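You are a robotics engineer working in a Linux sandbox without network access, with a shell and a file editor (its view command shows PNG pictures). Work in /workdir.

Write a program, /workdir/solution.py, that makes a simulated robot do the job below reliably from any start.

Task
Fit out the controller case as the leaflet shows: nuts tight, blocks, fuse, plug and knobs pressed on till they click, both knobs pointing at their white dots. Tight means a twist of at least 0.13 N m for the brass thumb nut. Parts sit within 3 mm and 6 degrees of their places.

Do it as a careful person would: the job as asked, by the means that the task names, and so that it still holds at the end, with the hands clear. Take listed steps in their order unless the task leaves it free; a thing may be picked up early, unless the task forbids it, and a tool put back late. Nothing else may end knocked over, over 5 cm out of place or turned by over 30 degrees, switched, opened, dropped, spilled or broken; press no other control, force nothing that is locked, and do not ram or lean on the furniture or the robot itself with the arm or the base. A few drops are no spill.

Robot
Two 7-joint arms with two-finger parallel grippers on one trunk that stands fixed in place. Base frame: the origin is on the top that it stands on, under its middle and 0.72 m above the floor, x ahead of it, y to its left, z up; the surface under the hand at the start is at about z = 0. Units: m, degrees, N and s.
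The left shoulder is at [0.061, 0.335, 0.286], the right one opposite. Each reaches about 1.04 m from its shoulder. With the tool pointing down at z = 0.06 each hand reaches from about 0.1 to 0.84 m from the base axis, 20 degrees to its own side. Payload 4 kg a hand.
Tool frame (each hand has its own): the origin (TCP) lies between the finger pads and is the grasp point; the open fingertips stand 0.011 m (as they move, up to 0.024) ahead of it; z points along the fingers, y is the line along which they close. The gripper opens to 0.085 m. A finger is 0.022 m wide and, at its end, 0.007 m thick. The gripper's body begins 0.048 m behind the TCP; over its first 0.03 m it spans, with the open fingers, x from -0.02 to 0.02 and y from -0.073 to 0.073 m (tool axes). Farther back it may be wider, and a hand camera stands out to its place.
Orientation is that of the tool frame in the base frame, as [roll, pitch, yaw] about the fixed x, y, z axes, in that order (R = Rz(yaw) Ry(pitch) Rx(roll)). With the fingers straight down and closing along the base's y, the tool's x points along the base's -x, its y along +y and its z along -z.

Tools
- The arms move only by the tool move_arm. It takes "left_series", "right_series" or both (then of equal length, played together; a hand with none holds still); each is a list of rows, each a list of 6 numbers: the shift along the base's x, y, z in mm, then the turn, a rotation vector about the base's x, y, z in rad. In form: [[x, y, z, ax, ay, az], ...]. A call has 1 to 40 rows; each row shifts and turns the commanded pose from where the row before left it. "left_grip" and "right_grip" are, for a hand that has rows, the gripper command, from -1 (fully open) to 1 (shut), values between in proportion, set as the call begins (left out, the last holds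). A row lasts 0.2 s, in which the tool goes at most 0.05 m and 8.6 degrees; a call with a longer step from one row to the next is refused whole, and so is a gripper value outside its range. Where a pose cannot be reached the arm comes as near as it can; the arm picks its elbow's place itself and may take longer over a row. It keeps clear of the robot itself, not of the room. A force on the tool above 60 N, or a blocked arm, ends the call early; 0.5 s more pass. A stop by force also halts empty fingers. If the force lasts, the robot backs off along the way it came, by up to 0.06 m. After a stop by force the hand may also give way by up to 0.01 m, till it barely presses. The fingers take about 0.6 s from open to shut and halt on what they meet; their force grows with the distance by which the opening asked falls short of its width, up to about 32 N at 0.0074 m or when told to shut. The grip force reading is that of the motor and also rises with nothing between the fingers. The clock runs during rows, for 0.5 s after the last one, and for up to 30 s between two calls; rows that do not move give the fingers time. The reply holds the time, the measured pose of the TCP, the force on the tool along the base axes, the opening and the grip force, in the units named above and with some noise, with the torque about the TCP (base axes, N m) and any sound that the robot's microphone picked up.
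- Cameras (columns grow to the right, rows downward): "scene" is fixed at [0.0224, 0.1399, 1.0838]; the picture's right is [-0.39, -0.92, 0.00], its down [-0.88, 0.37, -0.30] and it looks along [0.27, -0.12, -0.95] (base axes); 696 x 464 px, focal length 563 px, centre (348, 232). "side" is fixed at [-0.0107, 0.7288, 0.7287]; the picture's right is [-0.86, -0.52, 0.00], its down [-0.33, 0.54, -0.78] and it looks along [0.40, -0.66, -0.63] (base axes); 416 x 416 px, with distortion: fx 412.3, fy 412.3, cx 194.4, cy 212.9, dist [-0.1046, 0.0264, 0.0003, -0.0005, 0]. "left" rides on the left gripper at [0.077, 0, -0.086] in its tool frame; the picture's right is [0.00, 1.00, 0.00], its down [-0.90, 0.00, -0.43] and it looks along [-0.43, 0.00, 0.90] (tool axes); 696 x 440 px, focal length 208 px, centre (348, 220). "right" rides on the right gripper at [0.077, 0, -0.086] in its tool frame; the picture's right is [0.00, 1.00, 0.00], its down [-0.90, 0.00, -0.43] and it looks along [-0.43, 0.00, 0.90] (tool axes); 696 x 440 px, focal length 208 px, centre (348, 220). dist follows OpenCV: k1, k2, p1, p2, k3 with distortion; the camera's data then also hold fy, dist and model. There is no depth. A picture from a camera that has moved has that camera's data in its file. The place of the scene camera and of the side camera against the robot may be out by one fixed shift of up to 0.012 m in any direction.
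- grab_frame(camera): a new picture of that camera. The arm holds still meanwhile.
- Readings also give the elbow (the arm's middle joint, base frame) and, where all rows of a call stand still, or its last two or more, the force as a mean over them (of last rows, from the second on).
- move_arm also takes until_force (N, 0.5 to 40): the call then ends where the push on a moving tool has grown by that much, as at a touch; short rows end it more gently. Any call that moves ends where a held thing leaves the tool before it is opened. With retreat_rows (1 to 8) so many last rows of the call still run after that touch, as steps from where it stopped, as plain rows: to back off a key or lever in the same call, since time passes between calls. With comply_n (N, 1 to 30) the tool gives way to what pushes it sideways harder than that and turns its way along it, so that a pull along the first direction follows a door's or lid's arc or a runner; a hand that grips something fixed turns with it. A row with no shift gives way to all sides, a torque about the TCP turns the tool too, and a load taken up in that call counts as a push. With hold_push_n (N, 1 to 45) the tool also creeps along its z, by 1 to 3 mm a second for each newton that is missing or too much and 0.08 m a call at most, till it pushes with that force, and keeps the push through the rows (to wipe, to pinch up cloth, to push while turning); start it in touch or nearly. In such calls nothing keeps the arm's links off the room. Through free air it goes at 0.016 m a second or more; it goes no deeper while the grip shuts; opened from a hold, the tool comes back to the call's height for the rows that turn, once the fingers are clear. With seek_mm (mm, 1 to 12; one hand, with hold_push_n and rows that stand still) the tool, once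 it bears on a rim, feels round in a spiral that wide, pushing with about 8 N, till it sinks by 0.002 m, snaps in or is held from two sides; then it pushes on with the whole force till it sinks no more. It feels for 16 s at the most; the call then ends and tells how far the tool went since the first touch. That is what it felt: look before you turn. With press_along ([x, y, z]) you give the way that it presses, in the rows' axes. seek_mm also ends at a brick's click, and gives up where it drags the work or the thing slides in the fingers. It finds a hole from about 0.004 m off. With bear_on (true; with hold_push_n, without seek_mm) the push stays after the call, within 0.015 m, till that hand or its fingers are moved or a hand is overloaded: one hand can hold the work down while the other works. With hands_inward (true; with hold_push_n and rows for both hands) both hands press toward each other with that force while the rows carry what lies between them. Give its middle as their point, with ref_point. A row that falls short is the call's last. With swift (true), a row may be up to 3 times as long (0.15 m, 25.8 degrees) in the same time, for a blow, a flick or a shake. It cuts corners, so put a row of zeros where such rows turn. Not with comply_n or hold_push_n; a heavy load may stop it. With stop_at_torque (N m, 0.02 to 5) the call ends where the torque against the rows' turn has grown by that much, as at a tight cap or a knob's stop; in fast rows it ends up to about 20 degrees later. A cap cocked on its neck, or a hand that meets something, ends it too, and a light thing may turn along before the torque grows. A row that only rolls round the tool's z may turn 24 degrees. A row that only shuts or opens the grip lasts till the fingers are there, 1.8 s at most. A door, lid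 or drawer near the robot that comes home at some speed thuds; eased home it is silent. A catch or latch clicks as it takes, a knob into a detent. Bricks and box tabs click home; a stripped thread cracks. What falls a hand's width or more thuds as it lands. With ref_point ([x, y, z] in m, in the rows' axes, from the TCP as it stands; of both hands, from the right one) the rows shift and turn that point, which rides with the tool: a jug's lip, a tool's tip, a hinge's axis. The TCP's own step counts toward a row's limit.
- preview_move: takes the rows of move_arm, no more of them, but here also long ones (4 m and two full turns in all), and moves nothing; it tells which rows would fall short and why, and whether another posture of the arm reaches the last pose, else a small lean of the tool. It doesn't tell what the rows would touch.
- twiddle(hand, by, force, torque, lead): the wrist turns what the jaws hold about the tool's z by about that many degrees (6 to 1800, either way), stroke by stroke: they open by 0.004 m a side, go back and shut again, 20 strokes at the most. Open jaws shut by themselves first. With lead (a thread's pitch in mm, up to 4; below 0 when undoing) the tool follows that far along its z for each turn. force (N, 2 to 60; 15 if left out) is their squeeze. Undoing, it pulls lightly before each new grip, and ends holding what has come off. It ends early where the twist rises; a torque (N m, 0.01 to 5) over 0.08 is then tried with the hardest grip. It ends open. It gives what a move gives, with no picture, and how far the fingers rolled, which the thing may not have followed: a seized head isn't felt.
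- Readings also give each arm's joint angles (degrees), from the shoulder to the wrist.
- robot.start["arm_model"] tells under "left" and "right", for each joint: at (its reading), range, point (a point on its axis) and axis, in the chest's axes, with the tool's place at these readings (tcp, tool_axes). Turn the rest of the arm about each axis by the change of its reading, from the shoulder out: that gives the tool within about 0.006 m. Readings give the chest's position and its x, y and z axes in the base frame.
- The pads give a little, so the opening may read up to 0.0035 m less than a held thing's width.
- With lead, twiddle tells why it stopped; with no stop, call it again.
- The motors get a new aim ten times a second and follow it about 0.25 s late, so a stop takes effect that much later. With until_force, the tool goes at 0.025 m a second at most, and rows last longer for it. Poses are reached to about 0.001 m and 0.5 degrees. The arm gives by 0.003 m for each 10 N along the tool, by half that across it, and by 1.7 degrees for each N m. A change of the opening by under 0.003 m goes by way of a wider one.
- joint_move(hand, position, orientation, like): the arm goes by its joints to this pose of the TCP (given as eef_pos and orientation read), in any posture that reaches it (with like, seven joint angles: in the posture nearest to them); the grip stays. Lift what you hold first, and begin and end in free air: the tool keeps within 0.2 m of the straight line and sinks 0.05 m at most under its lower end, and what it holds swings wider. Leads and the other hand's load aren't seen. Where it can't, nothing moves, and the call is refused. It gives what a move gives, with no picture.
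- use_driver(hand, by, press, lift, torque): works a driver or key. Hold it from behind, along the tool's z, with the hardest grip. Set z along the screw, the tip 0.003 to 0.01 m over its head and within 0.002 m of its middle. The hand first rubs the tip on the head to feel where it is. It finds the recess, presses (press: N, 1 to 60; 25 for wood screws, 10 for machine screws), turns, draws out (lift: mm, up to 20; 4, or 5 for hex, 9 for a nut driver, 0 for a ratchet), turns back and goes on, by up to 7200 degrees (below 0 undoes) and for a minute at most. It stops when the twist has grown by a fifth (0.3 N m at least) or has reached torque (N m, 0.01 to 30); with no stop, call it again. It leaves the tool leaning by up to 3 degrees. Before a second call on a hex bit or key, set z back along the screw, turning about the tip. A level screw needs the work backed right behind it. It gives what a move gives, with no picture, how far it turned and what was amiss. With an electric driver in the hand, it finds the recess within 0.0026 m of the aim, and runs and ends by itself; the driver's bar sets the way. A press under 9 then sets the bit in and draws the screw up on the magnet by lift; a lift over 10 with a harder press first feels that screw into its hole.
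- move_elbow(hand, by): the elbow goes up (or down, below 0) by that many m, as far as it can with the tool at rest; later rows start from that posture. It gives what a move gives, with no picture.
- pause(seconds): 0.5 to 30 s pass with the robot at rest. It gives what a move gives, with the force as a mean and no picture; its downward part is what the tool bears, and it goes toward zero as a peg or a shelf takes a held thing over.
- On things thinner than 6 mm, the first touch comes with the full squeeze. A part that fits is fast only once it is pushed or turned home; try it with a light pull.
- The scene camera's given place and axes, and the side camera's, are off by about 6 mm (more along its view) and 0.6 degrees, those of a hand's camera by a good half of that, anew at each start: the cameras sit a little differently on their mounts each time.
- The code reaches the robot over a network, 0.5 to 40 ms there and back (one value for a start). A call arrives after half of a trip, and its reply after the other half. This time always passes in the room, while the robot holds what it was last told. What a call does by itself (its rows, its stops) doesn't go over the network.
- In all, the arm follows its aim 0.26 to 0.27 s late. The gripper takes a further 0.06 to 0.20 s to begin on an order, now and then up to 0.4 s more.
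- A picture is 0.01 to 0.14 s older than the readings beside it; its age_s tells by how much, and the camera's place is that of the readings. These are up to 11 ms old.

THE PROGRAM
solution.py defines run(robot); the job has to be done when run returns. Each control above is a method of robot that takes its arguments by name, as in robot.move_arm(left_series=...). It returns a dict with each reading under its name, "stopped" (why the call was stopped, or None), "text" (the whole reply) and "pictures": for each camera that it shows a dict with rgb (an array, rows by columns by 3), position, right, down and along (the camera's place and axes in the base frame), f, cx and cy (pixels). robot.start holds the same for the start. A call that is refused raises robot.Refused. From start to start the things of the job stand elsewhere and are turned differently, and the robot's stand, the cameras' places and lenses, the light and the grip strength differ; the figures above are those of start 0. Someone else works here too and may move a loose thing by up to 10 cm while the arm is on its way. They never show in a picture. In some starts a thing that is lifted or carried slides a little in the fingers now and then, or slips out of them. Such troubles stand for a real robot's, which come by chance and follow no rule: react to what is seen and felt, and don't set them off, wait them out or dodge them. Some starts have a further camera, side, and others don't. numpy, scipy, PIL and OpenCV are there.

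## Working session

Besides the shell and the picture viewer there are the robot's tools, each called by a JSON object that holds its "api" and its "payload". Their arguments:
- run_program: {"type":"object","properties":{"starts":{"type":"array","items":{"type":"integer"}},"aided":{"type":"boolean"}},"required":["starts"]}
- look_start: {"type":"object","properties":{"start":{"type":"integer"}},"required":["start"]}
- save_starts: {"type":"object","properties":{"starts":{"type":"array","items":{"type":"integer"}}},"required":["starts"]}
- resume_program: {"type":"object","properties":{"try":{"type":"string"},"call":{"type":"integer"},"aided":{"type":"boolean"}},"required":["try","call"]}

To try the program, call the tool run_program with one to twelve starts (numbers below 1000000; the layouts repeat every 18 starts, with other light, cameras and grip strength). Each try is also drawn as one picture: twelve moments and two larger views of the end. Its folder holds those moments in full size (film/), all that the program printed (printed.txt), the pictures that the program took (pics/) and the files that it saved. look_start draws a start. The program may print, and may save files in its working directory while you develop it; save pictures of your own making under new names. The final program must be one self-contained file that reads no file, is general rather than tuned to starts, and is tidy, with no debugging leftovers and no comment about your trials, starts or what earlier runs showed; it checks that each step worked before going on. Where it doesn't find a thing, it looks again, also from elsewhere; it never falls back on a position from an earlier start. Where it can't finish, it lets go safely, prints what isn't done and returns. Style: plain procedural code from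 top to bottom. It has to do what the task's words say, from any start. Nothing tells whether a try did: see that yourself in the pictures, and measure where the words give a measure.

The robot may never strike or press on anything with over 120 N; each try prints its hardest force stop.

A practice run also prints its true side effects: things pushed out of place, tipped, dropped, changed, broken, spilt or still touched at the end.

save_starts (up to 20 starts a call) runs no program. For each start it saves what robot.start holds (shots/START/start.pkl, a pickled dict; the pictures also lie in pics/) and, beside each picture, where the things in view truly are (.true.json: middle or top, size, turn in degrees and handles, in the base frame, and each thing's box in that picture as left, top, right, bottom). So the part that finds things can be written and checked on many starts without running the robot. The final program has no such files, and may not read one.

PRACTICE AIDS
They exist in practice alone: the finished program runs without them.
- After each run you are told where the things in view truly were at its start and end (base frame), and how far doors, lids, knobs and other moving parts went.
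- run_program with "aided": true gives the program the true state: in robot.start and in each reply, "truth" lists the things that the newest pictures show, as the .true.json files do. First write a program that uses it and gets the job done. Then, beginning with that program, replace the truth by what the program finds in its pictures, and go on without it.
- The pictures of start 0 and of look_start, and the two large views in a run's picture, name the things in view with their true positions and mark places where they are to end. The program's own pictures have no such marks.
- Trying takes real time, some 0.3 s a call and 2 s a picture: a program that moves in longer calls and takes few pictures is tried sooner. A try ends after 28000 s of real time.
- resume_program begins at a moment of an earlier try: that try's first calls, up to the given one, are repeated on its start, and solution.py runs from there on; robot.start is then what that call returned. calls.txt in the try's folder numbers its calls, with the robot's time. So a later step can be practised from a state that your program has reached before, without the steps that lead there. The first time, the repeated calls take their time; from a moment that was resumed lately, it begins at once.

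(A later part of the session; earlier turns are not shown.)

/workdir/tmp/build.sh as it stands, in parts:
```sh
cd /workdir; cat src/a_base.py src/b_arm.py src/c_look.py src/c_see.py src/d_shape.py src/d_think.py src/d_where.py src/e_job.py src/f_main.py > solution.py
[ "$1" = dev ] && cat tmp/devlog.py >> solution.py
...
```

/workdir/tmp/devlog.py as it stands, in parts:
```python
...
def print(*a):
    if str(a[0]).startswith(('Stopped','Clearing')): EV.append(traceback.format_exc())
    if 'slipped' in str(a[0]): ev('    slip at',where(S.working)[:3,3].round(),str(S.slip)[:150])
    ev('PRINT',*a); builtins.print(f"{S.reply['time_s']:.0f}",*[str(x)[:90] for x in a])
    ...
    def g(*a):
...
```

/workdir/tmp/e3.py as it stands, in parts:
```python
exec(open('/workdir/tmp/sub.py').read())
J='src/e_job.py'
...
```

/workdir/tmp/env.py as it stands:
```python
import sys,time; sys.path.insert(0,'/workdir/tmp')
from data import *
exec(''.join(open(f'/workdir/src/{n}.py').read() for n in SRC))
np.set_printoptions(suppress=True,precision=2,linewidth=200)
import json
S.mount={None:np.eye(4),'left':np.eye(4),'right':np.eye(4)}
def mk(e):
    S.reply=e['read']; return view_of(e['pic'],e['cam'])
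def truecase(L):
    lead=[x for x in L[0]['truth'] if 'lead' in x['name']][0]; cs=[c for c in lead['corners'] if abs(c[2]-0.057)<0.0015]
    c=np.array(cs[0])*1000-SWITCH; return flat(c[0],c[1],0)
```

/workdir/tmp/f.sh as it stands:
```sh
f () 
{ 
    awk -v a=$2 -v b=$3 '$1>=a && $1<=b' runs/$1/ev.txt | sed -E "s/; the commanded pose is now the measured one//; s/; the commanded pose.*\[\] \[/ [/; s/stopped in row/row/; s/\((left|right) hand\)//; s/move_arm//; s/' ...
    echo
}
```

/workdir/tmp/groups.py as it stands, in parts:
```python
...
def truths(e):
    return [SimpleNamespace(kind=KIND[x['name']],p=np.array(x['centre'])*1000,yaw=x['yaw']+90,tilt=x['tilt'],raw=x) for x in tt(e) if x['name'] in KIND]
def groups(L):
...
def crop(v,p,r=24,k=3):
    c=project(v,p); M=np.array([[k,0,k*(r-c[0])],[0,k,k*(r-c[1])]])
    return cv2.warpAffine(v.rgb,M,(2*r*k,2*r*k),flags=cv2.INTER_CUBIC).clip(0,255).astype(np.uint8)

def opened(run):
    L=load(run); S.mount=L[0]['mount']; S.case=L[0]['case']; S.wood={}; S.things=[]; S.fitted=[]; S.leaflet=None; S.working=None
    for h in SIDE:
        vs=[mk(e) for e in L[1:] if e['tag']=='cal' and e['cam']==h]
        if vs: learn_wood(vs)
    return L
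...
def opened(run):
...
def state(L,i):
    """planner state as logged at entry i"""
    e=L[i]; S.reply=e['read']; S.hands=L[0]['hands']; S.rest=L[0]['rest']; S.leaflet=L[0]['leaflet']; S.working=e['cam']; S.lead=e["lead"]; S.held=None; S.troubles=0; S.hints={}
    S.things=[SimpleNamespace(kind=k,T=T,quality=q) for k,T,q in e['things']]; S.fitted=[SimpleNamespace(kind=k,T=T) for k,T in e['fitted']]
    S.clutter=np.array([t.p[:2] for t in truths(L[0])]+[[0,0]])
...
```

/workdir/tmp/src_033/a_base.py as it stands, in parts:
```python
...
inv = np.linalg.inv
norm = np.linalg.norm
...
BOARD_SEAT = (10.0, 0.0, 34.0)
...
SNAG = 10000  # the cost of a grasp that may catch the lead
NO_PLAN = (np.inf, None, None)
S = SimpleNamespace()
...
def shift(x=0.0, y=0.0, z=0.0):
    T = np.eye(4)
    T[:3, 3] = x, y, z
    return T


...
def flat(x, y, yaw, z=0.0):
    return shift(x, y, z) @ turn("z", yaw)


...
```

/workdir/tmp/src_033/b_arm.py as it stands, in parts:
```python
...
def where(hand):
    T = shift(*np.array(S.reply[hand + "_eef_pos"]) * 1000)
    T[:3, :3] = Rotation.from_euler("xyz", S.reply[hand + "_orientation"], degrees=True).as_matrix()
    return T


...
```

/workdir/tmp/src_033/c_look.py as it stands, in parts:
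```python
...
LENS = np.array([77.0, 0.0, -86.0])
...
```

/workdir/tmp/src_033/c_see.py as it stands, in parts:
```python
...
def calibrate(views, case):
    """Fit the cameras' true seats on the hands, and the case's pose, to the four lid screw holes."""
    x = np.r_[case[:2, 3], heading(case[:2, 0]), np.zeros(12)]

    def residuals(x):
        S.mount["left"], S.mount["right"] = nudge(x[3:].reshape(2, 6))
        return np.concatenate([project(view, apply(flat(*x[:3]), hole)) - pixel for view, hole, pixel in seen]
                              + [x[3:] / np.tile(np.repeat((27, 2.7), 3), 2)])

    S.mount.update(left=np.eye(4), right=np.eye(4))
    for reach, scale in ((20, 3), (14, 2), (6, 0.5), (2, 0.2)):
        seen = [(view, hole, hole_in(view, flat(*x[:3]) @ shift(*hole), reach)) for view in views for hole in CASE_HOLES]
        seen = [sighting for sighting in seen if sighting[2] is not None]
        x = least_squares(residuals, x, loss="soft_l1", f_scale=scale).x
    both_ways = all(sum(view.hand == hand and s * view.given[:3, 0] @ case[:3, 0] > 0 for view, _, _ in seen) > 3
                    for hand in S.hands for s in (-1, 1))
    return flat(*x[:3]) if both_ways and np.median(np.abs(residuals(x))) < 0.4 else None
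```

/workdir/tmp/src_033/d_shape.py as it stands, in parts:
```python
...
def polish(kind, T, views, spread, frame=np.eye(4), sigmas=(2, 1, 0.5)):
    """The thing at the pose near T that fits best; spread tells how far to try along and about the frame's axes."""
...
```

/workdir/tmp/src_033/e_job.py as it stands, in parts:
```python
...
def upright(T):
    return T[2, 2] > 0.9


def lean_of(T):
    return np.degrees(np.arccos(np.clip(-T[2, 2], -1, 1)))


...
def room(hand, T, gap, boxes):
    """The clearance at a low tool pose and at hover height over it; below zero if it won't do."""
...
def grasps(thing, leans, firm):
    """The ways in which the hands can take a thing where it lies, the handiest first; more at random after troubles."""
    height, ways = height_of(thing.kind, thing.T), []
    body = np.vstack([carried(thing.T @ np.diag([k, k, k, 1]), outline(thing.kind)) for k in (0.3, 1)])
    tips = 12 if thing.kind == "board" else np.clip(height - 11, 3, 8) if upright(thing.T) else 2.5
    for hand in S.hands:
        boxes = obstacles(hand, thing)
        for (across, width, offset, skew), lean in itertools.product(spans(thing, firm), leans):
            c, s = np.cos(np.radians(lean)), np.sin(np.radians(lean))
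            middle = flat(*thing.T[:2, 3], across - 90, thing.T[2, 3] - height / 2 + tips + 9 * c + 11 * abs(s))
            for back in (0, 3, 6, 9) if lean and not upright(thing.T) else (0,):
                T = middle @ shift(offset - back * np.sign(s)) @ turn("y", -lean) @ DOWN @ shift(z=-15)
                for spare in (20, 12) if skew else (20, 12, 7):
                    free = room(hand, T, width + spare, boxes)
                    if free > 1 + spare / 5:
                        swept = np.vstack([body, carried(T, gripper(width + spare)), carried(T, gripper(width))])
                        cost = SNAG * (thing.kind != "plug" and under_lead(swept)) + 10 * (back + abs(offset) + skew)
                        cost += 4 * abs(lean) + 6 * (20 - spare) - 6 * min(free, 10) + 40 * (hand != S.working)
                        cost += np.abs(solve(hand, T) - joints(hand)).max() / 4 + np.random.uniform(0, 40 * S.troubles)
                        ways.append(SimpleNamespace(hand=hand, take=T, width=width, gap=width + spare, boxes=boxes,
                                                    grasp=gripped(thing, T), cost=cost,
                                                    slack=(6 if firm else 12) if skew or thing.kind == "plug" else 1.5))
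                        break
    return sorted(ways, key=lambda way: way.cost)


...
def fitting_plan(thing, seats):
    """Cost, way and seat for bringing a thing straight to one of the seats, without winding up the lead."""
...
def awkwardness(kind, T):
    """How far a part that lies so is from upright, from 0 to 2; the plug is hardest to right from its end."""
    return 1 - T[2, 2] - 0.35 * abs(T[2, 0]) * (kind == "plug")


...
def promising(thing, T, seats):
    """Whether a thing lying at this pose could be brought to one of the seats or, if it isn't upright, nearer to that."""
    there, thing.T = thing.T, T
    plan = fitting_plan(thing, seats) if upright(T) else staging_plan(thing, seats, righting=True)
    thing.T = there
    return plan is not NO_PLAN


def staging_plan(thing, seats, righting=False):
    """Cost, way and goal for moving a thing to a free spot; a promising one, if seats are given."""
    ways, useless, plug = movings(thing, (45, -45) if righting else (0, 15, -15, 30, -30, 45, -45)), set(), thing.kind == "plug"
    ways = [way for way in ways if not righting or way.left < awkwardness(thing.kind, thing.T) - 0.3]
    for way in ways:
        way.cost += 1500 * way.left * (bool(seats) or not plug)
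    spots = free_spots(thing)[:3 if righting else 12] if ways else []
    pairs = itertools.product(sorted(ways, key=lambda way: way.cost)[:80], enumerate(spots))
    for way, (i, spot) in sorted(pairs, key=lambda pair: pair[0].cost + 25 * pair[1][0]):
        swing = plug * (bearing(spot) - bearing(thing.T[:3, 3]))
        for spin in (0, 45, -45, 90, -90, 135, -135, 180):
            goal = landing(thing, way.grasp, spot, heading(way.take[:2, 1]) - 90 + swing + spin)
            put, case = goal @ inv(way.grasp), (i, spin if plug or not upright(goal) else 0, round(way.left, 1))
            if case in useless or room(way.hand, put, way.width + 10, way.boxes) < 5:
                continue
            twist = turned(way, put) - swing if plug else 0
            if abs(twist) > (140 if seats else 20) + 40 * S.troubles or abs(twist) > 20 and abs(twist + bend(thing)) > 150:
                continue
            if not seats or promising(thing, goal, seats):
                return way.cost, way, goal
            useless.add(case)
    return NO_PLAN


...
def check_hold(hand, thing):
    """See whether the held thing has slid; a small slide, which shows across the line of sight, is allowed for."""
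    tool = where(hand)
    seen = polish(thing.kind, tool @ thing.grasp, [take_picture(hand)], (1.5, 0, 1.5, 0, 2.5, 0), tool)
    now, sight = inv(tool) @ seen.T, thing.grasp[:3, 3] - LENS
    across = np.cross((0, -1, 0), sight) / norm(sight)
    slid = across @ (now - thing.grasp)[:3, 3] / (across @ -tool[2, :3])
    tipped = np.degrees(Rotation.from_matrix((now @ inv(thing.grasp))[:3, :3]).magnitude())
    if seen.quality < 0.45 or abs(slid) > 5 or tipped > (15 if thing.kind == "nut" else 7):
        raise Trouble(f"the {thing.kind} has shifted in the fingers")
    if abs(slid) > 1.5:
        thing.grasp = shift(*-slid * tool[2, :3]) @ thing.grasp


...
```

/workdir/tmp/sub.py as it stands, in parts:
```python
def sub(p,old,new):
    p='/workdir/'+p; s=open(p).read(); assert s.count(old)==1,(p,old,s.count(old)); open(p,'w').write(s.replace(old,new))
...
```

```bash
cd /workdir && export OMP_NUM_THREADS=1 OPENBLAS_NUM_THREADS=1 && cat > tmp/t2.py <<'E'
exec(open('/workdir/tmp/groups.py').read())
L=opened('033_start22'); ims=[]
for i in (108,109,110,114,118,122):
    v=mk(L[i]); t=[t for t in truths(L[i]) if t.kind=='plug'][0]
    ims.append(crop(v,t.p,r=70,k=2))
L=opened('033_start24')
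for i in (109,110,115):
    v=mk(L[i]); t=[t for t in truths(L[i]) if t.kind=='plug'][0]
    ims.append(crop(v,t.p,r=70,k=2))
cv2.imwrite('tmp/a.png',np.vstack([np.hstack(ims[i:i+3]) for i in (0,3,6)])[...,::-1])
state(L,110); e=L[110]; k,g,gap=e['held']; tool=where(e['cam'])
seen=polish('plug',tool@g,[mk(e)],(1.5,0,1.5,0,2.5,0),tool); now=inv(tool)@seen.T; sight=g[:3,3]-LENS; across=np.cross((0,-1,0),sight)/norm(sight)
print(across@(now-g)[:3,3], across@-tool[2,:3], (now-g)[:3,3])
E
python tmp/t2.py
```

```text
cal 033_start22 [395.01  10.16] 0.08
cal 033_start24 [394.97  10.15] 0.01
-1.3025143588749692 -0.11615044110091018 [0.54 0.   1.45]
```

View /workdir/tmp/a.png

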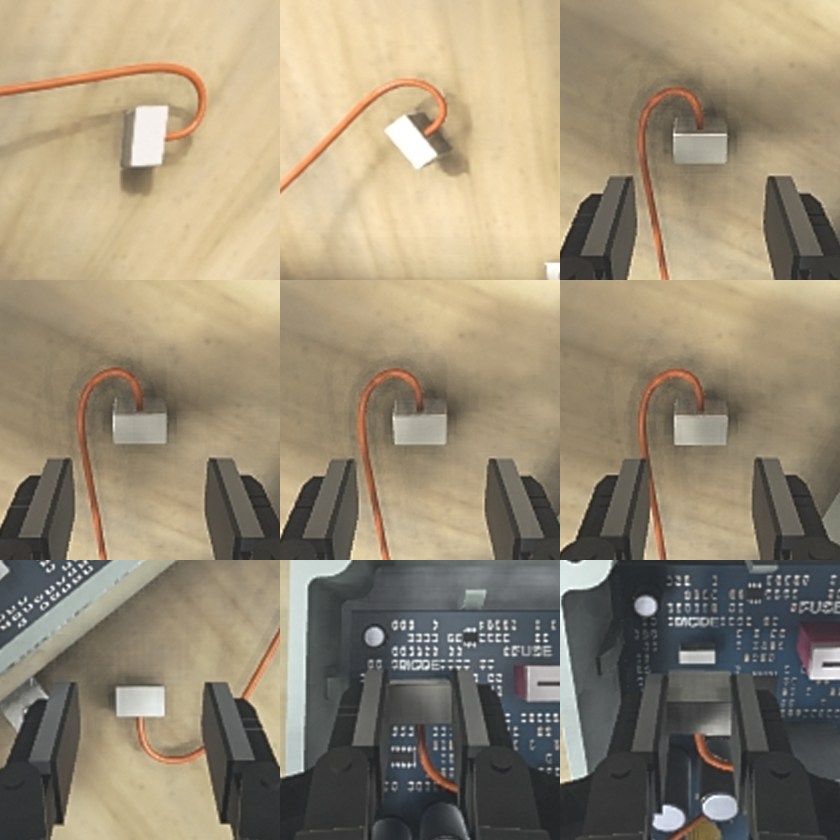

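```bash
cd /workdir && export OMP_NUM_THREADS=1 OPENBLAS_NUM_THREADS=1 && python - <<'E'
exec(open('/workdir/tmp/sub.py').read())
sub('src/c_see.py','''    both_ways = all(sum(view.hand == hand and s * view.given[:3, 0] @ case[:3, 0] > 0 for view, _, _ in seen) > 3
                    for hand in S.hands for s in (-1, 1))
    return flat(*x[:3]) if both_ways and np.median(np.abs(residuals(x))) < 0.4 else None''','''    counts = np.array([[sum(view.hand == hand and s * view.given[:3, 0] @ case[:3, 0] > 0 for view, _, _ in seen)
                        for s in (-1, 1)] for hand in S.hands])
    enough = counts.sum(1).min() > 7 and counts.min(1).max() > 3
    return flat(*x[:3]) if enough and np.median(np.abs(residuals(x))) < 0.4 else None''')
sub('src/e_job.py','''    return plan is not NO_PLAN
''','''    return plan[0] < SNAG / 2
''')
sub('src/e_job.py','''            if case in useless or room(''','''            idle = norm(spot - thing.T[:2, 3]) < 25 and spin == 0 and way.left > awkwardness(thing.kind, thing.T) - 0.3
            if idle or case in useless or room(''')
sub('src/e_job.py','''                for spare in (20, 12) if skew else (20, 12, 7):''','''                for spare in (20, 12) if skew else (10, 7) if firm and thing.kind == "plug" else (20, 12, 7):''')
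sub('src/e_job.py','''    slid = across @ (now - thing.grasp)[:3, 3] / (across @ -tool[2, :3])
''','''    moved, share = across @ (now - thing.grasp)[:3, 3], across @ -tool[2, :3]
    slid = moved * share / (share ** 2 + 0.05)
''')
sub('src/e_job.py','or abs(slid) > 5 or','or abs(moved) > 3.2 or')
E
cat > tmp/t1.py <<'E'
exec(open('/workdir/tmp/groups.py').read())
L=opened('033_start21'); state(L,92)
k=[t for t in S.things if t.kind=='knob' and not upright(t.T)][0]
seat=S.case@shift(*BOARD_SEAT)@shift(72,-50,17); S.clutter=np.array([[556,297],[393,214.]])
for n in range(4):
    t0=time.time(); c,w,g=fitting_plan(k,[seat])
    if w: print('direct',c); break
    c,w,g=staging_plan(k,[seat]); print(round(c),w.hand,round(lean_of(w.take)),g[:3,3].round(),g[:3,2].round(1),round(time.time()-t0,1)); k.T=g
E
python tmp/t1.py; sh tmp/build.sh dev
```

```text
1442 left 0 [475. 190.   7.] [-0.3  1.  -0. ] 1.9
231 left 45 [475. 190.   9.] [-0. -0.  1.] 1.2
direct -104.32464320075913
```

{"api": "run_program", "payload": {"starts": [45,34,35,33,19,25,31,28], "aided": true}}

```text
start 45: the program ran to its end; ended at 1051 s after 657 calls; force stops 0; side effects: none; picture: runs/034_start45/film.png
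truly, at the start (base frame, m): circuit board middle [0.395, -0.533, 0.018], turned -65.0 degrees; brass thumb nut middle [0.255, -0.109, 0.008], turned 158.0 degrees; brass thumb nut middle [0.216, -0.038, 0.008], turned -136.0 degrees; brass thumb nut middle [0.361, 0.021, 0.008], turned 71.0 degrees; four-way terminal block middle [0.113, -0.234, 0.011], turned 34.0 degrees; three-way terminal block middle [0.248, -0.178, 0.011], turned 118.0 degrees; four-way terminal block middle [0.412, -0.087, 0.011], turned 5.0 degrees; pointer knob middle [0.503, -0.118, 0.01], turned -53.0 degrees; pointer knob middle [0.566, -0.034, 0.01], turned -126.0 degrees; cube fuse middle [0.219, -0.373, 0.011], turned -160.0 degrees; switch plug middle [0.485, -0.178, 0.009], turned -92.0 degrees; controller leaflet middle [0.664, -0.336, 0.133], turned -93.0 degrees; orange switch lead middle [0.354, -0.187, 0.029]
truly, at the end (base frame, m): circuit board middle [0.406, -0.289, 0.049], turned -90.0 degrees; brass thumb nut middle [0.365, -0.335, 0.041], turned 86.0 degrees; brass thumb nut middle [0.365, -0.245, 0.041], turned 145.0 degrees; brass thumb nut middle [0.365, -0.29, 0.041], turned 5.0 degrees; four-way terminal block middle [0.325, -0.237, 0.044], turned 90.0 degrees; three-way terminal block middle [0.325, -0.289, 0.044], turned 90.0 degrees; four-way terminal block middle [0.325, -0.341, 0.044], turned -90.0 degrees; pointer knob middle [0.428, -0.339, 0.051], turned -88.0 degrees; pointer knob middle [0.478, -0.339, 0.051], turned -90.0 degrees; cube fuse middle [0.478, -0.289, 0.044], turned -89.0 degrees; switch plug middle [0.472, -0.241, 0.042], turned -89.0 degrees; folded orange t-shirt middle [0.398, 0.248, 0.029], turned -89.0 degrees; folded orange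 t-shirt middle [0.406, 0.251, 0.009], turned -91.0 degrees
1046 The case is fitted out.
wall 1254 MB 357

start 34: the program ran to its end; ended at 1085 s after 674 calls; force stops 0; side effects: none; picture: runs/034_start34/film.png
truly, at the start (base frame, m): circuit board middle [0.354, -0.234, 0.018], turned -151.0 degrees; brass thumb nut middle [0.155, 0.251, 0.008], turned 179.0 degrees; brass thumb nut middle [0.447, 0.247, 0.008], turned 170.0 degrees; brass thumb nut middle [0.291, 0.234, 0.008], turned -153.0 degrees; four-way terminal block middle [0.087, 0.203, 0.011], turned -111.0 degrees; three-way terminal block middle [0.2, 0.265, 0.011], turned 63.0 degrees; four-way terminal block middle [0.275, 0.154, 0.011], turned -41.0 degrees; pointer knob middle [0.467, 0.314, 0.01], turned 162.0 degrees; pointer knob middle [0.51, 0.299, 0.01], turned 64.0 degrees; cube fuse middle [0.153, -0.08, 0.011], turned 170.0 degrees; switch plug middle [0.392, 0.213, 0.009], turned 127.0 degrees; orange switch lead middle [0.337, 0.167, 0.041]; controller leaflet middle [0.682, 0.068, 0.133], turned -90.0 degrees; folded orange t-shirt middle [0.399, 0.548, 0.029], turned -89.0 degrees
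truly, at the end (base frame, m): circuit board middle [0.405, 0.01, 0.049], turned -90.0 degrees; brass thumb nut middle [0.365, -0.035, 0.041], turned -117.0 degrees; brass thumb nut middle [0.365, 0.01, 0.041], turned -117.0 degrees; brass thumb nut middle [0.365, 0.055, 0.041], turned -130.0 degrees; four-way terminal block middle [0.325, 0.062, 0.044], turned 90.0 degrees; three-way terminal block middle [0.324, 0.01, 0.044], turned 90.0 degrees; four-way terminal block middle [0.324, -0.042, 0.044], turned -90.0 degrees; pointer knob middle [0.477, -0.04, 0.051], turned -89.0 degrees; pointer knob middle [0.427, -0.04, 0.051], turned -91.0 degrees; cube fuse middle [0.477, 0.01, 0.045], turned -90.0 degrees; switch plug middle [0.472, 0.058, 0.042], turned -91.0 degrees; folded orange t-shirt middle [0.399, 0.548, 0.029], turned -89.0 degrees; folded orange t-shirt middle [0.406, 0.551, 0.009], turned -91.0 degrees
1078 The case is fitted out.
wall 1350 MB 338

start 35: the program ran to its end; ended at 1385 s after 911 calls; force stops 0; side effects: none; picture: runs/034_start35/film.png
truly, at the start (base frame, m): circuit board middle [0.195, -0.571, 0.018], turned -130.0 degrees; brass thumb nut middle [0.222, 0.069, 0.008], turned 41.0 degrees; brass thumb nut middle [0.341, 0.089, 0.008], turned 29.0 degrees; brass thumb nut middle [0.489, 0.029, 0.008], turned -14.0 degrees; four-way terminal block middle [0.165, -0.097, 0.011], turned -88.0 degrees; three-way terminal block middle [0.408, 0.004, 0.011], turned -77.0 degrees; four-way terminal block middle [0.338, 0.018, 0.011], turned -114.0 degrees; pointer knob middle [0.475, -0.107, 0.01], turned 74.0 degrees; pointer knob middle [0.43, -0.056, 0.01], turned 146.0 degrees; cube fuse middle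 [0.249, -0.397, 0.011], turned -121.0 degrees; switch plug middle [0.439, -0.095, 0.009], turned -84.0 degrees; controller leaflet middle [0.61, -0.243, 0.133], turned -90.0 degrees; orange switch lead middle [0.309, -0.128, 0.03]
truly, at the end (base frame, m): circuit board middle [0.355, -0.24, 0.049], turned -90.0 degrees; brass thumb nut middle [0.315, -0.285, 0.041], turned -51.0 degrees; brass thumb nut middle [0.315, -0.195, 0.041], turned 30.0 degrees; brass thumb nut middle [0.315, -0.24, 0.041], turned 14.0 degrees; four-way terminal block middle [0.274, -0.188, 0.044], turned -90.0 degrees; three-way terminal block middle [0.274, -0.24, 0.044], turned -90.0 degrees; four-way terminal block middle [0.274, -0.292, 0.044], turned -90.0 degrees; pointer knob middle [0.432, -0.261, 0.041], turned -4.0 degrees; pointer knob middle [0.501, -0.126, 0.007], turned 95.0 degrees; cube fuse middle [0.427, -0.24, 0.045], turned -91.0 degrees; switch plug middle [0.439, -0.095, 0.009], turned -84.0 degrees; folded orange t-shirt middle [0.348, 0.298, 0.029], turned -89.0 degrees; folded orange t-shirt middle [0.356, 0.301, 0.009], turned -91.0 degrees
422 nut: the nut slipped out of the fingers
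1100 knob: the knob slipped out of the fingers
1146 knob: the knob slipped out of the fingers
1157 knob: no hand can take the knob where it lies
1170 knob: no hand can take the knob where it lies
1183 knob: no hand can take the knob where it lies
1196 knob: no hand can take the knob where it lies
1208 knob: no hand can take the knob where it lies
1220 knob: no hand can take the knob where it lies
1233 knob: no hand can take the knob where it lies
1246 knob: no hand can take the knob where it lies
1258 knob: no hand can take the knob where it lies
1271 knob: no hand can take the knob where it lies
1283 knob: no hand can take the knob where it lies
1296 knob: no hand can take the knob where it lies
1308 knob: no hand can take the knob where it lies
1320 knob: no hand can take the knob where it lies
1334 knob: no hand can take the knob where it lies
1347 knob: no hand can take the knob where it lies
1361 knob: no hand can take the knob where it lies
1374 knob: no hand can take the knob where it lies
1374 Stopped because the knob couldn't be fitted. Not fitted: knob, knob, plug.
wall 1780 MB 346

start 33: the program ran to its end; ended at 1417 s after 858 calls; force stops 2, the hardest at 60 N; side effects: none; picture: runs/034_start33/film.png
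truly, at the start (base frame, m): circuit board middle [0.108, -0.574, 0.018], turned 167.0 degrees; brass thumb nut middle [0.147, -0.05, 0.008], turned 66.0 degrees; brass thumb nut middle [0.366, 0.025, 0.008], turned 104.0 degrees; brass thumb nut middle [0.392, -0.02, 0.008], turned 65.0 degrees; four-way terminal block middle [0.218, -0.033, 0.011], turned -1.0 degrees; three-way terminal block middle [0.312, -0.023, 0.011], turned -89.0 degrees; four-way terminal block middle [0.237, -0.126, 0.011], turned -173.0 degrees; pointer knob middle [0.371, -0.11, 0.01], turned -177.0 degrees; pointer knob middle [0.465, 0.088, 0.01], turned -60.0 degrees; cube fuse middle [0.335, -0.548, 0.011], turned 42.0 degrees; switch plug middle [0.443, -0.063, 0.009], turned -18.0 degrees; controller leaflet middle [0.619, -0.231, 0.133], turned -91.0 degrees; orange switch lead middle [0.324, -0.123, 0.038]; folded orange t-shirt middle [0.348, 0.298, 0.029], turned -89.0 degrees
truly, at the end (base frame, m): circuit board middle [0.355, -0.24, 0.049], turned -90.0 degrees; brass thumb nut middle [0.315, -0.195, 0.041], turned -2.0 degrees; brass thumb nut middle [0.315, -0.285, 0.041], turned 41.0 degrees; brass thumb nut middle [0.315, -0.24, 0.041], turned 30.0 degrees; four-way terminal block middle [0.274, -0.292, 0.044], turned -90.0 degrees; three-way terminal block middle [0.274, -0.24, 0.044], turned -90.0 degrees; four-way terminal block middle [0.274, -0.188, 0.044], turned 90.0 degrees; pointer knob middle [0.377, -0.29, 0.051], turned -90.0 degrees; pointer knob middle [0.427, -0.29, 0.051], turned -89.0 degrees; cube fuse middle [0.427, -0.24, 0.046], turned 90.0 degrees; switch plug middle [0.421, -0.192, 0.043], turned -88.0 degrees; folded orange t-shirt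 middle [0.348, 0.298, 0.029], turned -89.0 degrees; folded orange t-shirt middle [0.356, 0.301, 0.009], turned -91.0 degrees
truly, parts that move: second ball valve lever turns from 90 (shut) to 0 (open) degrees: -0 at the start, -0 to -0 on the way, -0 at the end; ball valve lever turns from 90 (shut) to 0 (open) degrees: -0 at the start, -0 to -0 on the way, -0 at the end
1198 looking: the right arm was stopped: stopped (right hand): the force on the tool passed its
1199 looking: the right arm was stopped: stopped (right hand): the force on the tool passed its
1412 The case is fitted out.
wall 1645 MB 361

start 19: the program ran to its end; ended at 1407 s after 907 calls; force stops 0; side effects: none; picture: runs/034_start19/film.png
truly, at the start (base frame, m): circuit board middle [0.689, -0.728, 0.018], turned -62.0 degrees; brass thumb nut middle [0.518, -0.362, 0.008], turned 97.0 degrees; brass thumb nut middle [0.565, -0.203, 0.008], turned 137.0 degrees; brass thumb nut middle [0.576, -0.134, 0.008], turned -148.0 degrees; four-way terminal block middle [0.477, -0.402, 0.011], turned -63.0 degrees; three-way terminal block middle [0.464, -0.313, 0.011], turned -94.0 degrees; four-way terminal block middle [0.658, -0.276, 0.011], turned -60.0 degrees; pointer knob middle [0.711, -0.222, 0.01], turned -172.0 degrees; pointer knob middle [0.58, -0.06, 0.01], turned -47.0 degrees; cube fuse middle [0.941, -0.615, 0.011], turned -125.0 degrees; switch plug middle [0.663, -0.211, 0.009], turned -17.0 degrees; folded orange t-shirt middle [0.319, -0.038, 0.029], turned -44.0 degrees; orange switch lead middle [0.607, -0.344, 0.045]; folded orange t-shirt middle [0.321, -0.031, 0.009], turned -46.0 degrees
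truly, at the end (base frame, m): circuit board middle [0.704, -0.414, 0.049], turned -45.0 degrees; brass thumb nut middle [0.643, -0.41, 0.041], turned 51.0 degrees; brass thumb nut middle [0.675, -0.442, 0.041], turned 78.0 degrees; brass thumb nut middle [0.707, -0.474, 0.041], turned 147.0 degrees; four-way terminal block middle [0.684, -0.508, 0.044], turned -45.0 degrees; three-way terminal block middle [0.647, -0.471, 0.044], turned -45.0 degrees; four-way terminal block middle [0.61, -0.434, 0.044], turned -45.0 degrees; pointer knob middle [0.79, -0.398, 0.051], turned -43.0 degrees; pointer knob middle [0.755, -0.433, 0.051], turned -44.0 degrees; cube fuse middle [0.755, -0.363, 0.045], turned -44.0 degrees; switch plug middle [0.717, -0.333, 0.042], turned -45.0 degrees; orange switch lead middle [0.611, -0.378, 0.07]; folded orange t-shirt middle [0.319, -0.038, 0.029], turned -44.0 degrees; folded orange t-shirt middle [0.321, -0.031, 0.009], turned -46.0 degrees
truly, parts that move: second ball valve lever turns from 90 (shut) to 0 (open) degrees: -0 at the start, -0 to -0 on the way, -0 at the end
939 block3: the block3 isn't where it was
1403 The case is fitted out.
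wall 1797 MB 309

start 25: the program ran to its end; ended at 1255 s after 757 calls; force stops 0; side effects: none; picture: runs/034_start25/film.png
truly, at the start (base frame, m): circuit board middle [0.226, -0.376, 0.018], turned -11.0 degrees; brass thumb nut middle [0.311, 0.347, 0.008], turned -123.0 degrees; brass thumb nut middle [0.35, 0.303, 0.008], turned 74.0 degrees; brass thumb nut middle [0.344, 0.189, 0.008], turned -148.0 degrees; four-way terminal block middle [0.249, 0.152, 0.011], turned 8.0 degrees; three-way terminal block middle [0.268, 0.232, 0.011], turned -46.0 degrees; four-way terminal block middle [0.429, 0.138, 0.011], turned 139.0 degrees; pointer knob middle [0.547, 0.226, 0.01], turned 26.0 degrees; pointer knob middle [0.608, 0.247, 0.01], turned -159.0 degrees; cube fuse middle [0.44, -0.251, 0.011], turned 132.0 degrees; switch plug middle [0.456, 0.183, 0.007], turned 9.0 degrees; folded orange t-shirt middle [0.399, 0.548, 0.029], turned -89.0 degrees; orange switch lead middle [0.354, 0.149, 0.042]; folded orange t-shirt middle [0.406, 0.551, 0.009], turned -91.0 degrees; controller leaflet middle [0.677, -0.008, 0.133], turned -88.0 degrees
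truly, at the end (base frame, m): circuit board middle [0.405, 0.01, 0.049], turned -90.0 degrees; brass thumb nut middle [0.365, 0.055, 0.041], turned -136.0 degrees; brass thumb nut middle [0.365, 0.01, 0.041], turned 76.0 degrees; brass thumb nut middle [0.365, -0.035, 0.041], turned -87.0 degrees; four-way terminal block middle [0.323, 0.062, 0.044], turned 90.0 degrees; three-way terminal block middle [0.324, 0.01, 0.044], turned -90.0 degrees; four-way terminal block middle [0.324, -0.042, 0.044], turned 90.0 degrees; pointer knob middle [0.477, -0.04, 0.051], turned -90.0 degrees; pointer knob middle [0.427, -0.04, 0.051], turned -92.0 degrees; cube fuse middle [0.477, 0.01, 0.044], turned 90.0 degrees; switch plug middle [0.47, 0.058, 0.043], turned -90.0 degrees; folded orange t-shirt middle [0.399, 0.548, 0.029], turned -89.0 degrees; folded orange t-shirt middle [0.406, 0.551, 0.009], turned -91.0 degrees
1249 The case is fitted out.
wall 1559 MB 346

start 31: the program ran to its end; ended at 1884 s after 1132 calls; force stops 0; side effects: none; picture: runs/034_start31/film.png
truly, at the start (base frame, m): circuit board middle [0.382, -0.286, 0.018], turned 16.0 degrees; brass thumb nut middle [0.221, 0.25, 0.008], turned 106.0 degrees; brass thumb nut middle [0.318, 0.194, 0.008], turned 116.0 degrees; brass thumb nut middle [0.49, 0.276, 0.008], turned -81.0 degrees; four-way terminal block middle [0.339, 0.13, 0.011], turned 103.0 degrees; three-way terminal block middle [0.228, 0.211, 0.011], turned -17.0 degrees; four-way terminal block middle [0.43, 0.257, 0.011], turned -59.0 degrees; pointer knob middle [0.502, 0.235, 0.01], turned -112.0 degrees; pointer knob middle [0.388, 0.222, 0.01], turned 160.0 degrees; cube fuse middle [0.075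, -0.192, 0.011], turned 23.0 degrees; switch plug middle [0.496, 0.178, 0.009], turned -172.0 degrees; orange switch lead middle [0.381, 0.136, 0.044]; controller leaflet middle [0.679, 0.01, 0.133], turned -90.0 degrees
truly, at the end (base frame, m): circuit board middle [0.405, 0.01, 0.049], turned -90.0 degrees; brass thumb nut middle [0.365, 0.055, 0.041], turned 111.0 degrees; brass thumb nut middle [0.365, -0.035, 0.041], turned 70.0 degrees; brass thumb nut middle [0.365, 0.01, 0.041], turned -148.0 degrees; four-way terminal block middle [0.324, -0.042, 0.044], turned 90.0 degrees; three-way terminal block middle [0.324, 0.01, 0.044], turned -90.0 degrees; four-way terminal block middle [0.324, 0.062, 0.044], turned -90.0 degrees; pointer knob middle [0.427, -0.04, 0.051], turned -89.0 degrees; pointer knob middle [0.477, -0.04, 0.051], turned -91.0 degrees; cube fuse middle [0.477, 0.011, 0.046], turned 90.0 degrees; switch plug middle [0.116, 0.196, 0.007], turned -41.0 degrees; folded orange t-shirt middle [0.399, 0.548, 0.029], turned -89.0 degrees; folded orange t-shirt middle [0.406, 0.551, 0.009], turned -91.0 degrees
truly, parts that move: second ball valve lever turns from 90 (shut) to 0 (open) degrees: -0 at the start, -0 to -0 on the way, -0 at the end
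168 nut: the nut isn't where it was
1144 plug: the fingers didn't close on the plug alone
1156 plug: no hand can take the plug where it lies
1227 plug: the plug isn't where it was
1258 plug: the fingers didn't close on the plug alone
1333 plug: the fingers didn't close on the plug alone
1410 plug: the fingers didn't close on the plug alone
1492 plug: the fingers didn't close on the plug alone
1759 plug: the fingers didn't close on the plug alone
1832 plug: the fingers didn't close on the plug alone
1878 Stopped because the plug couldn't be fitted. Not fitted: plug.
wall 2188 MB 338

start 28: the program ran to its end; ended at 1223 s after 754 calls; force stops 0; side effects: none; picture: runs/034_start28/film.png
truly, at the start (base frame, m): circuit board middle [0.337, -0.292, 0.018], turned 55.0 degrees; brass thumb nut middle [0.118, 0.279, 0.008], turned 115.0 degrees; brass thumb nut middle [0.338, 0.197, 0.008], turned 112.0 degrees; brass thumb nut middle [0.243, 0.308, 0.008], turned -161.0 degrees; four-way terminal block middle [0.146, 0.131, 0.011], turned -135.0 degrees; three-way terminal block middle [0.287, 0.137, 0.011], turned -81.0 degrees; four-way terminal block middle [0.376, 0.21, 0.011], turned -96.0 degrees; pointer knob middle [0.452, 0.272, 0.01], turned -121.0 degrees; pointer knob middle [0.366, 0.329, 0.01], turned 42.0 degrees; cube fuse middle [0.028, -0.203, 0.011], turned -138.0 degrees; switch plug middle [0.43, 0.152, 0.009], turned -115.0 degrees; controller leaflet middle [0.592, -0.025, 0.133], turned -92.0 degrees; orange switch lead middle [0.304, 0.137, 0.034]; folded orange t-shirt middle [0.348, 0.548, 0.029], turned -89.0 degrees; folded orange t-shirt middle [0.355, 0.551, 0.009], turned -91.0 degrees
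truly, at the end (base frame, m): circuit board middle [0.355, 0.01, 0.049], turned -90.0 degrees; brass thumb nut middle [0.315, 0.01, 0.041], turned 157.0 degrees; brass thumb nut middle [0.315, -0.035, 0.041], turned 169.0 degrees; brass thumb nut middle [0.315, 0.055, 0.041], turned -179.0 degrees; four-way terminal block middle [0.274, 0.063, 0.044], turned 90.0 degrees; three-way terminal block middle [0.274, 0.011, 0.044], turned -90.0 degrees; four-way terminal block middle [0.274, -0.041, 0.044], turned -90.0 degrees; pointer knob middle [0.427, -0.04, 0.051], turned -89.0 degrees; pointer knob middle [0.377, -0.04, 0.051], turned -88.0 degrees; cube fuse middle [0.427, 0.01, 0.045], turned -90.0 degrees; switch plug middle [0.421, 0.058, 0.042], turned -89.0 degrees; folded orange t-shirt middle [0.348, 0.548, 0.029], turned -89.0 degrees; folded orange t-shirt middle [0.355, 0.551, 0.009], turned -91.0 degrees
truly, parts that move: second ball valve lever turns from 90 (shut) to 0 (open) degrees: -0 at the start, -0 to -0 on the way, -0 at the end; ball valve lever turns from 90 (shut) to 0 (open) degrees: -0 at the start, -0 to -0 on the way, -0 at the end
781 block4: the block4 isn't where it was
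1218 The case is fitted out.
wall 1458 MB 348
```

```bash
cd /workdir && source tmp/f.sh && f 034_start35 1060 1185; f 034_start33 1120 1290
```

```text
1062 {until_force: 12} -> row 8 : the force on the tool changed [heard: snap] [430.2, -240.1, 67.6] F [1.0, 0.1, -8.1] gap 16.2
1072 height_seen #82 1.3 fuse[427, -240, 46] y180 t0 q1.54 (err [-0.3, -0.1, 1.0] 1 tilt 0) off [0.0, -0.1, 1.3]
1072 == fit knob
1083 inspect knob [430.0, -56.0, 10.0] #83+3 -> knob[430, -56, 10] y-120 t0 q1.46 (err [0.5, 0.5, -0.5] 4 tilt 0) | others: []
1083 pick knob right lean 0 cost -54 w15 g35 across 15 [0.0, 0.0, 22.5]
1091 pointing knob[431, -56, 10] y-124 t0 q0.91 (err [0.6, 0.1, -0.5] 0 tilt 0)
1091 confirm #86 right lean 0 knob[431, -55, 10] y-120 t0 q1.50 (err [0.7, 0.6, -0.5] 4 tilt 0) moved [0.2, 0.1, 0.0] final err [0.6, 0.1, -0.5] 0 tilt 0)
1096 shut 15.0 [430.2, -55.4, 33.0]
1100 slip at [431.0, -56.0, 140.0] (, slide, rise, pick)
1100 PRINT knob: the knob slipped out of the fingers
1108 inspect knob [431.0, -56.0, 10.0] #87+3 -> None | others: [knob[502, -126, 8] y-59 t90 q0.98 (err [0.6, -0.0, 0.5] 116 tilt 89)]
1121 inspect knob [502.0, -126.0, 8.0] #90+3 -> knob[475, -107, 10] y168 t0 q1.43 (err [0.4, 0.3, -0.5] 4 tilt 0) | others: []
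1121 pick knob right lean 15 cost 58 w15 g35 across 30 [2.6, 0.0, 24.7]
1132 pointing knob[475, -107, 10] y164 t0 q0.89 (err [0.4, 0.2, -0.5] -0 tilt 0)
1132 confirm #93 right lean 15 knob[476, -106, 10] y167 t0 q1.45 (err [0.5, 0.5, -0.5] 3 tilt 0) moved [0.1, 0.2, 0.0] final err [0.4, 0.2, -0.5] -0 tilt 0)
1136 shut 15.1 [472.8, -103.5, 33.8]
1146 slip at [430.0, -293.0, 140.0] (joint_move, swing, <genexpr>, travel)
1146 PRINT knob: the knob slipped out of the fingers
1157 inspect knob [427.0, -290.0, 10.0] #94+3 -> knob[432, -261, 42] y85 t90 q0.74 (err [0.4, -0.4, 0.5] -1 tilt 90) | others: []
1157 plan inf
1157 staging knob None
1157 staging knob None
1157 PRINT knob: no hand can take the knob where it lies
1170 inspect knob [432.0, -261.0, 42.0] #97+3 -> knob[432, -261, 42] y-158 t90 q0.93 (err [0.1, -0.4, 0.5] 116 tilt 90) | others: []
1170 plan inf
1170 staging knob None
1170 staging knob None
1170 PRINT knob: no hand can take the knob where it lies
1183 inspect knob [432.0, -261.0, 42.0] #100+3 -> knob[432, -261, 42] y-158 t90 q0.88 (err [-0.1, -0.2, 0.5] 116 tilt 90) | others: []
1183 plan inf
1183 staging knob None
1183 staging knob None
1183 PRINT knob: no hand can take the knob where it lies

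1128 inspect knob [-3.0, -54.0, 9.0] #115+3 -> None | others: []
1144 inspect knob [738.0, 174.0, 9.0] #118+3 -> None | others: []
1164 inspect knob [744.0, -516.0, 9.0] #121+2 -> None | others: []
1185 inspect knob [744.0, -573.0, 9.0] #123+3 -> None | others: []
1198 joint_move {} -> stopped : the force on the tool passed its limit [] [730.5, 72.6, 265.2] F [-2.0, -0.8, -1.4] gap 27.6
1198 PRINT looking: the right arm was stopped: stopped : the force on the tool passed its limit at 60 N (the readings are from after the stop)
1199 joint_move {} -> stopped : the force on the tool passed its limit [] [730.3, 86.2, 232.7] F [-0.5, 0.2, 0.5] gap 25.0
1199 PRINT looking: the right arm was stopped: stopped : the force on the tool passed its limit at 60 N (the readings are from after the stop)
1199 inspect knob [738.0, 141.0, 9.0] #126+0 -> None | others: []
1228 survey 7 leaflet [527.0, -229.0]
1244 inspect knob [186.0, -327.0, 9.0] #133+3 -> None | others: []
1260 inspect knob [-3.0, -54.0, 9.0] #136+2 -> None | others: []
1271 inspect knob [369.0, -111.0, 9.0] #138+3 -> knob[371, -110, 10] y-94 t0 q1.40 (err [0.3, 0.2, -0.5] -7 tilt 0) | others: []
1271 plan 9970.58
1271 staging knob (9961, right, 0, [325.0, -60.0, 9.0], 1.0, -94)
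1288 inspect plug [443.0, -63.0, 9.0] #141+3 -> plug[443, -63, 9] y72 t0 q1.38 (err [-0.2, 0.1, 0.0] -0 tilt 0) | others: []
1288 staging plug (-53, right, 0, [397.0, -13.0, 9.0], 1.0, 88)
1288 pick plug right lean 0 cost -53 w21 g41 across -18 [0.0, 0.0, 22.0]
```

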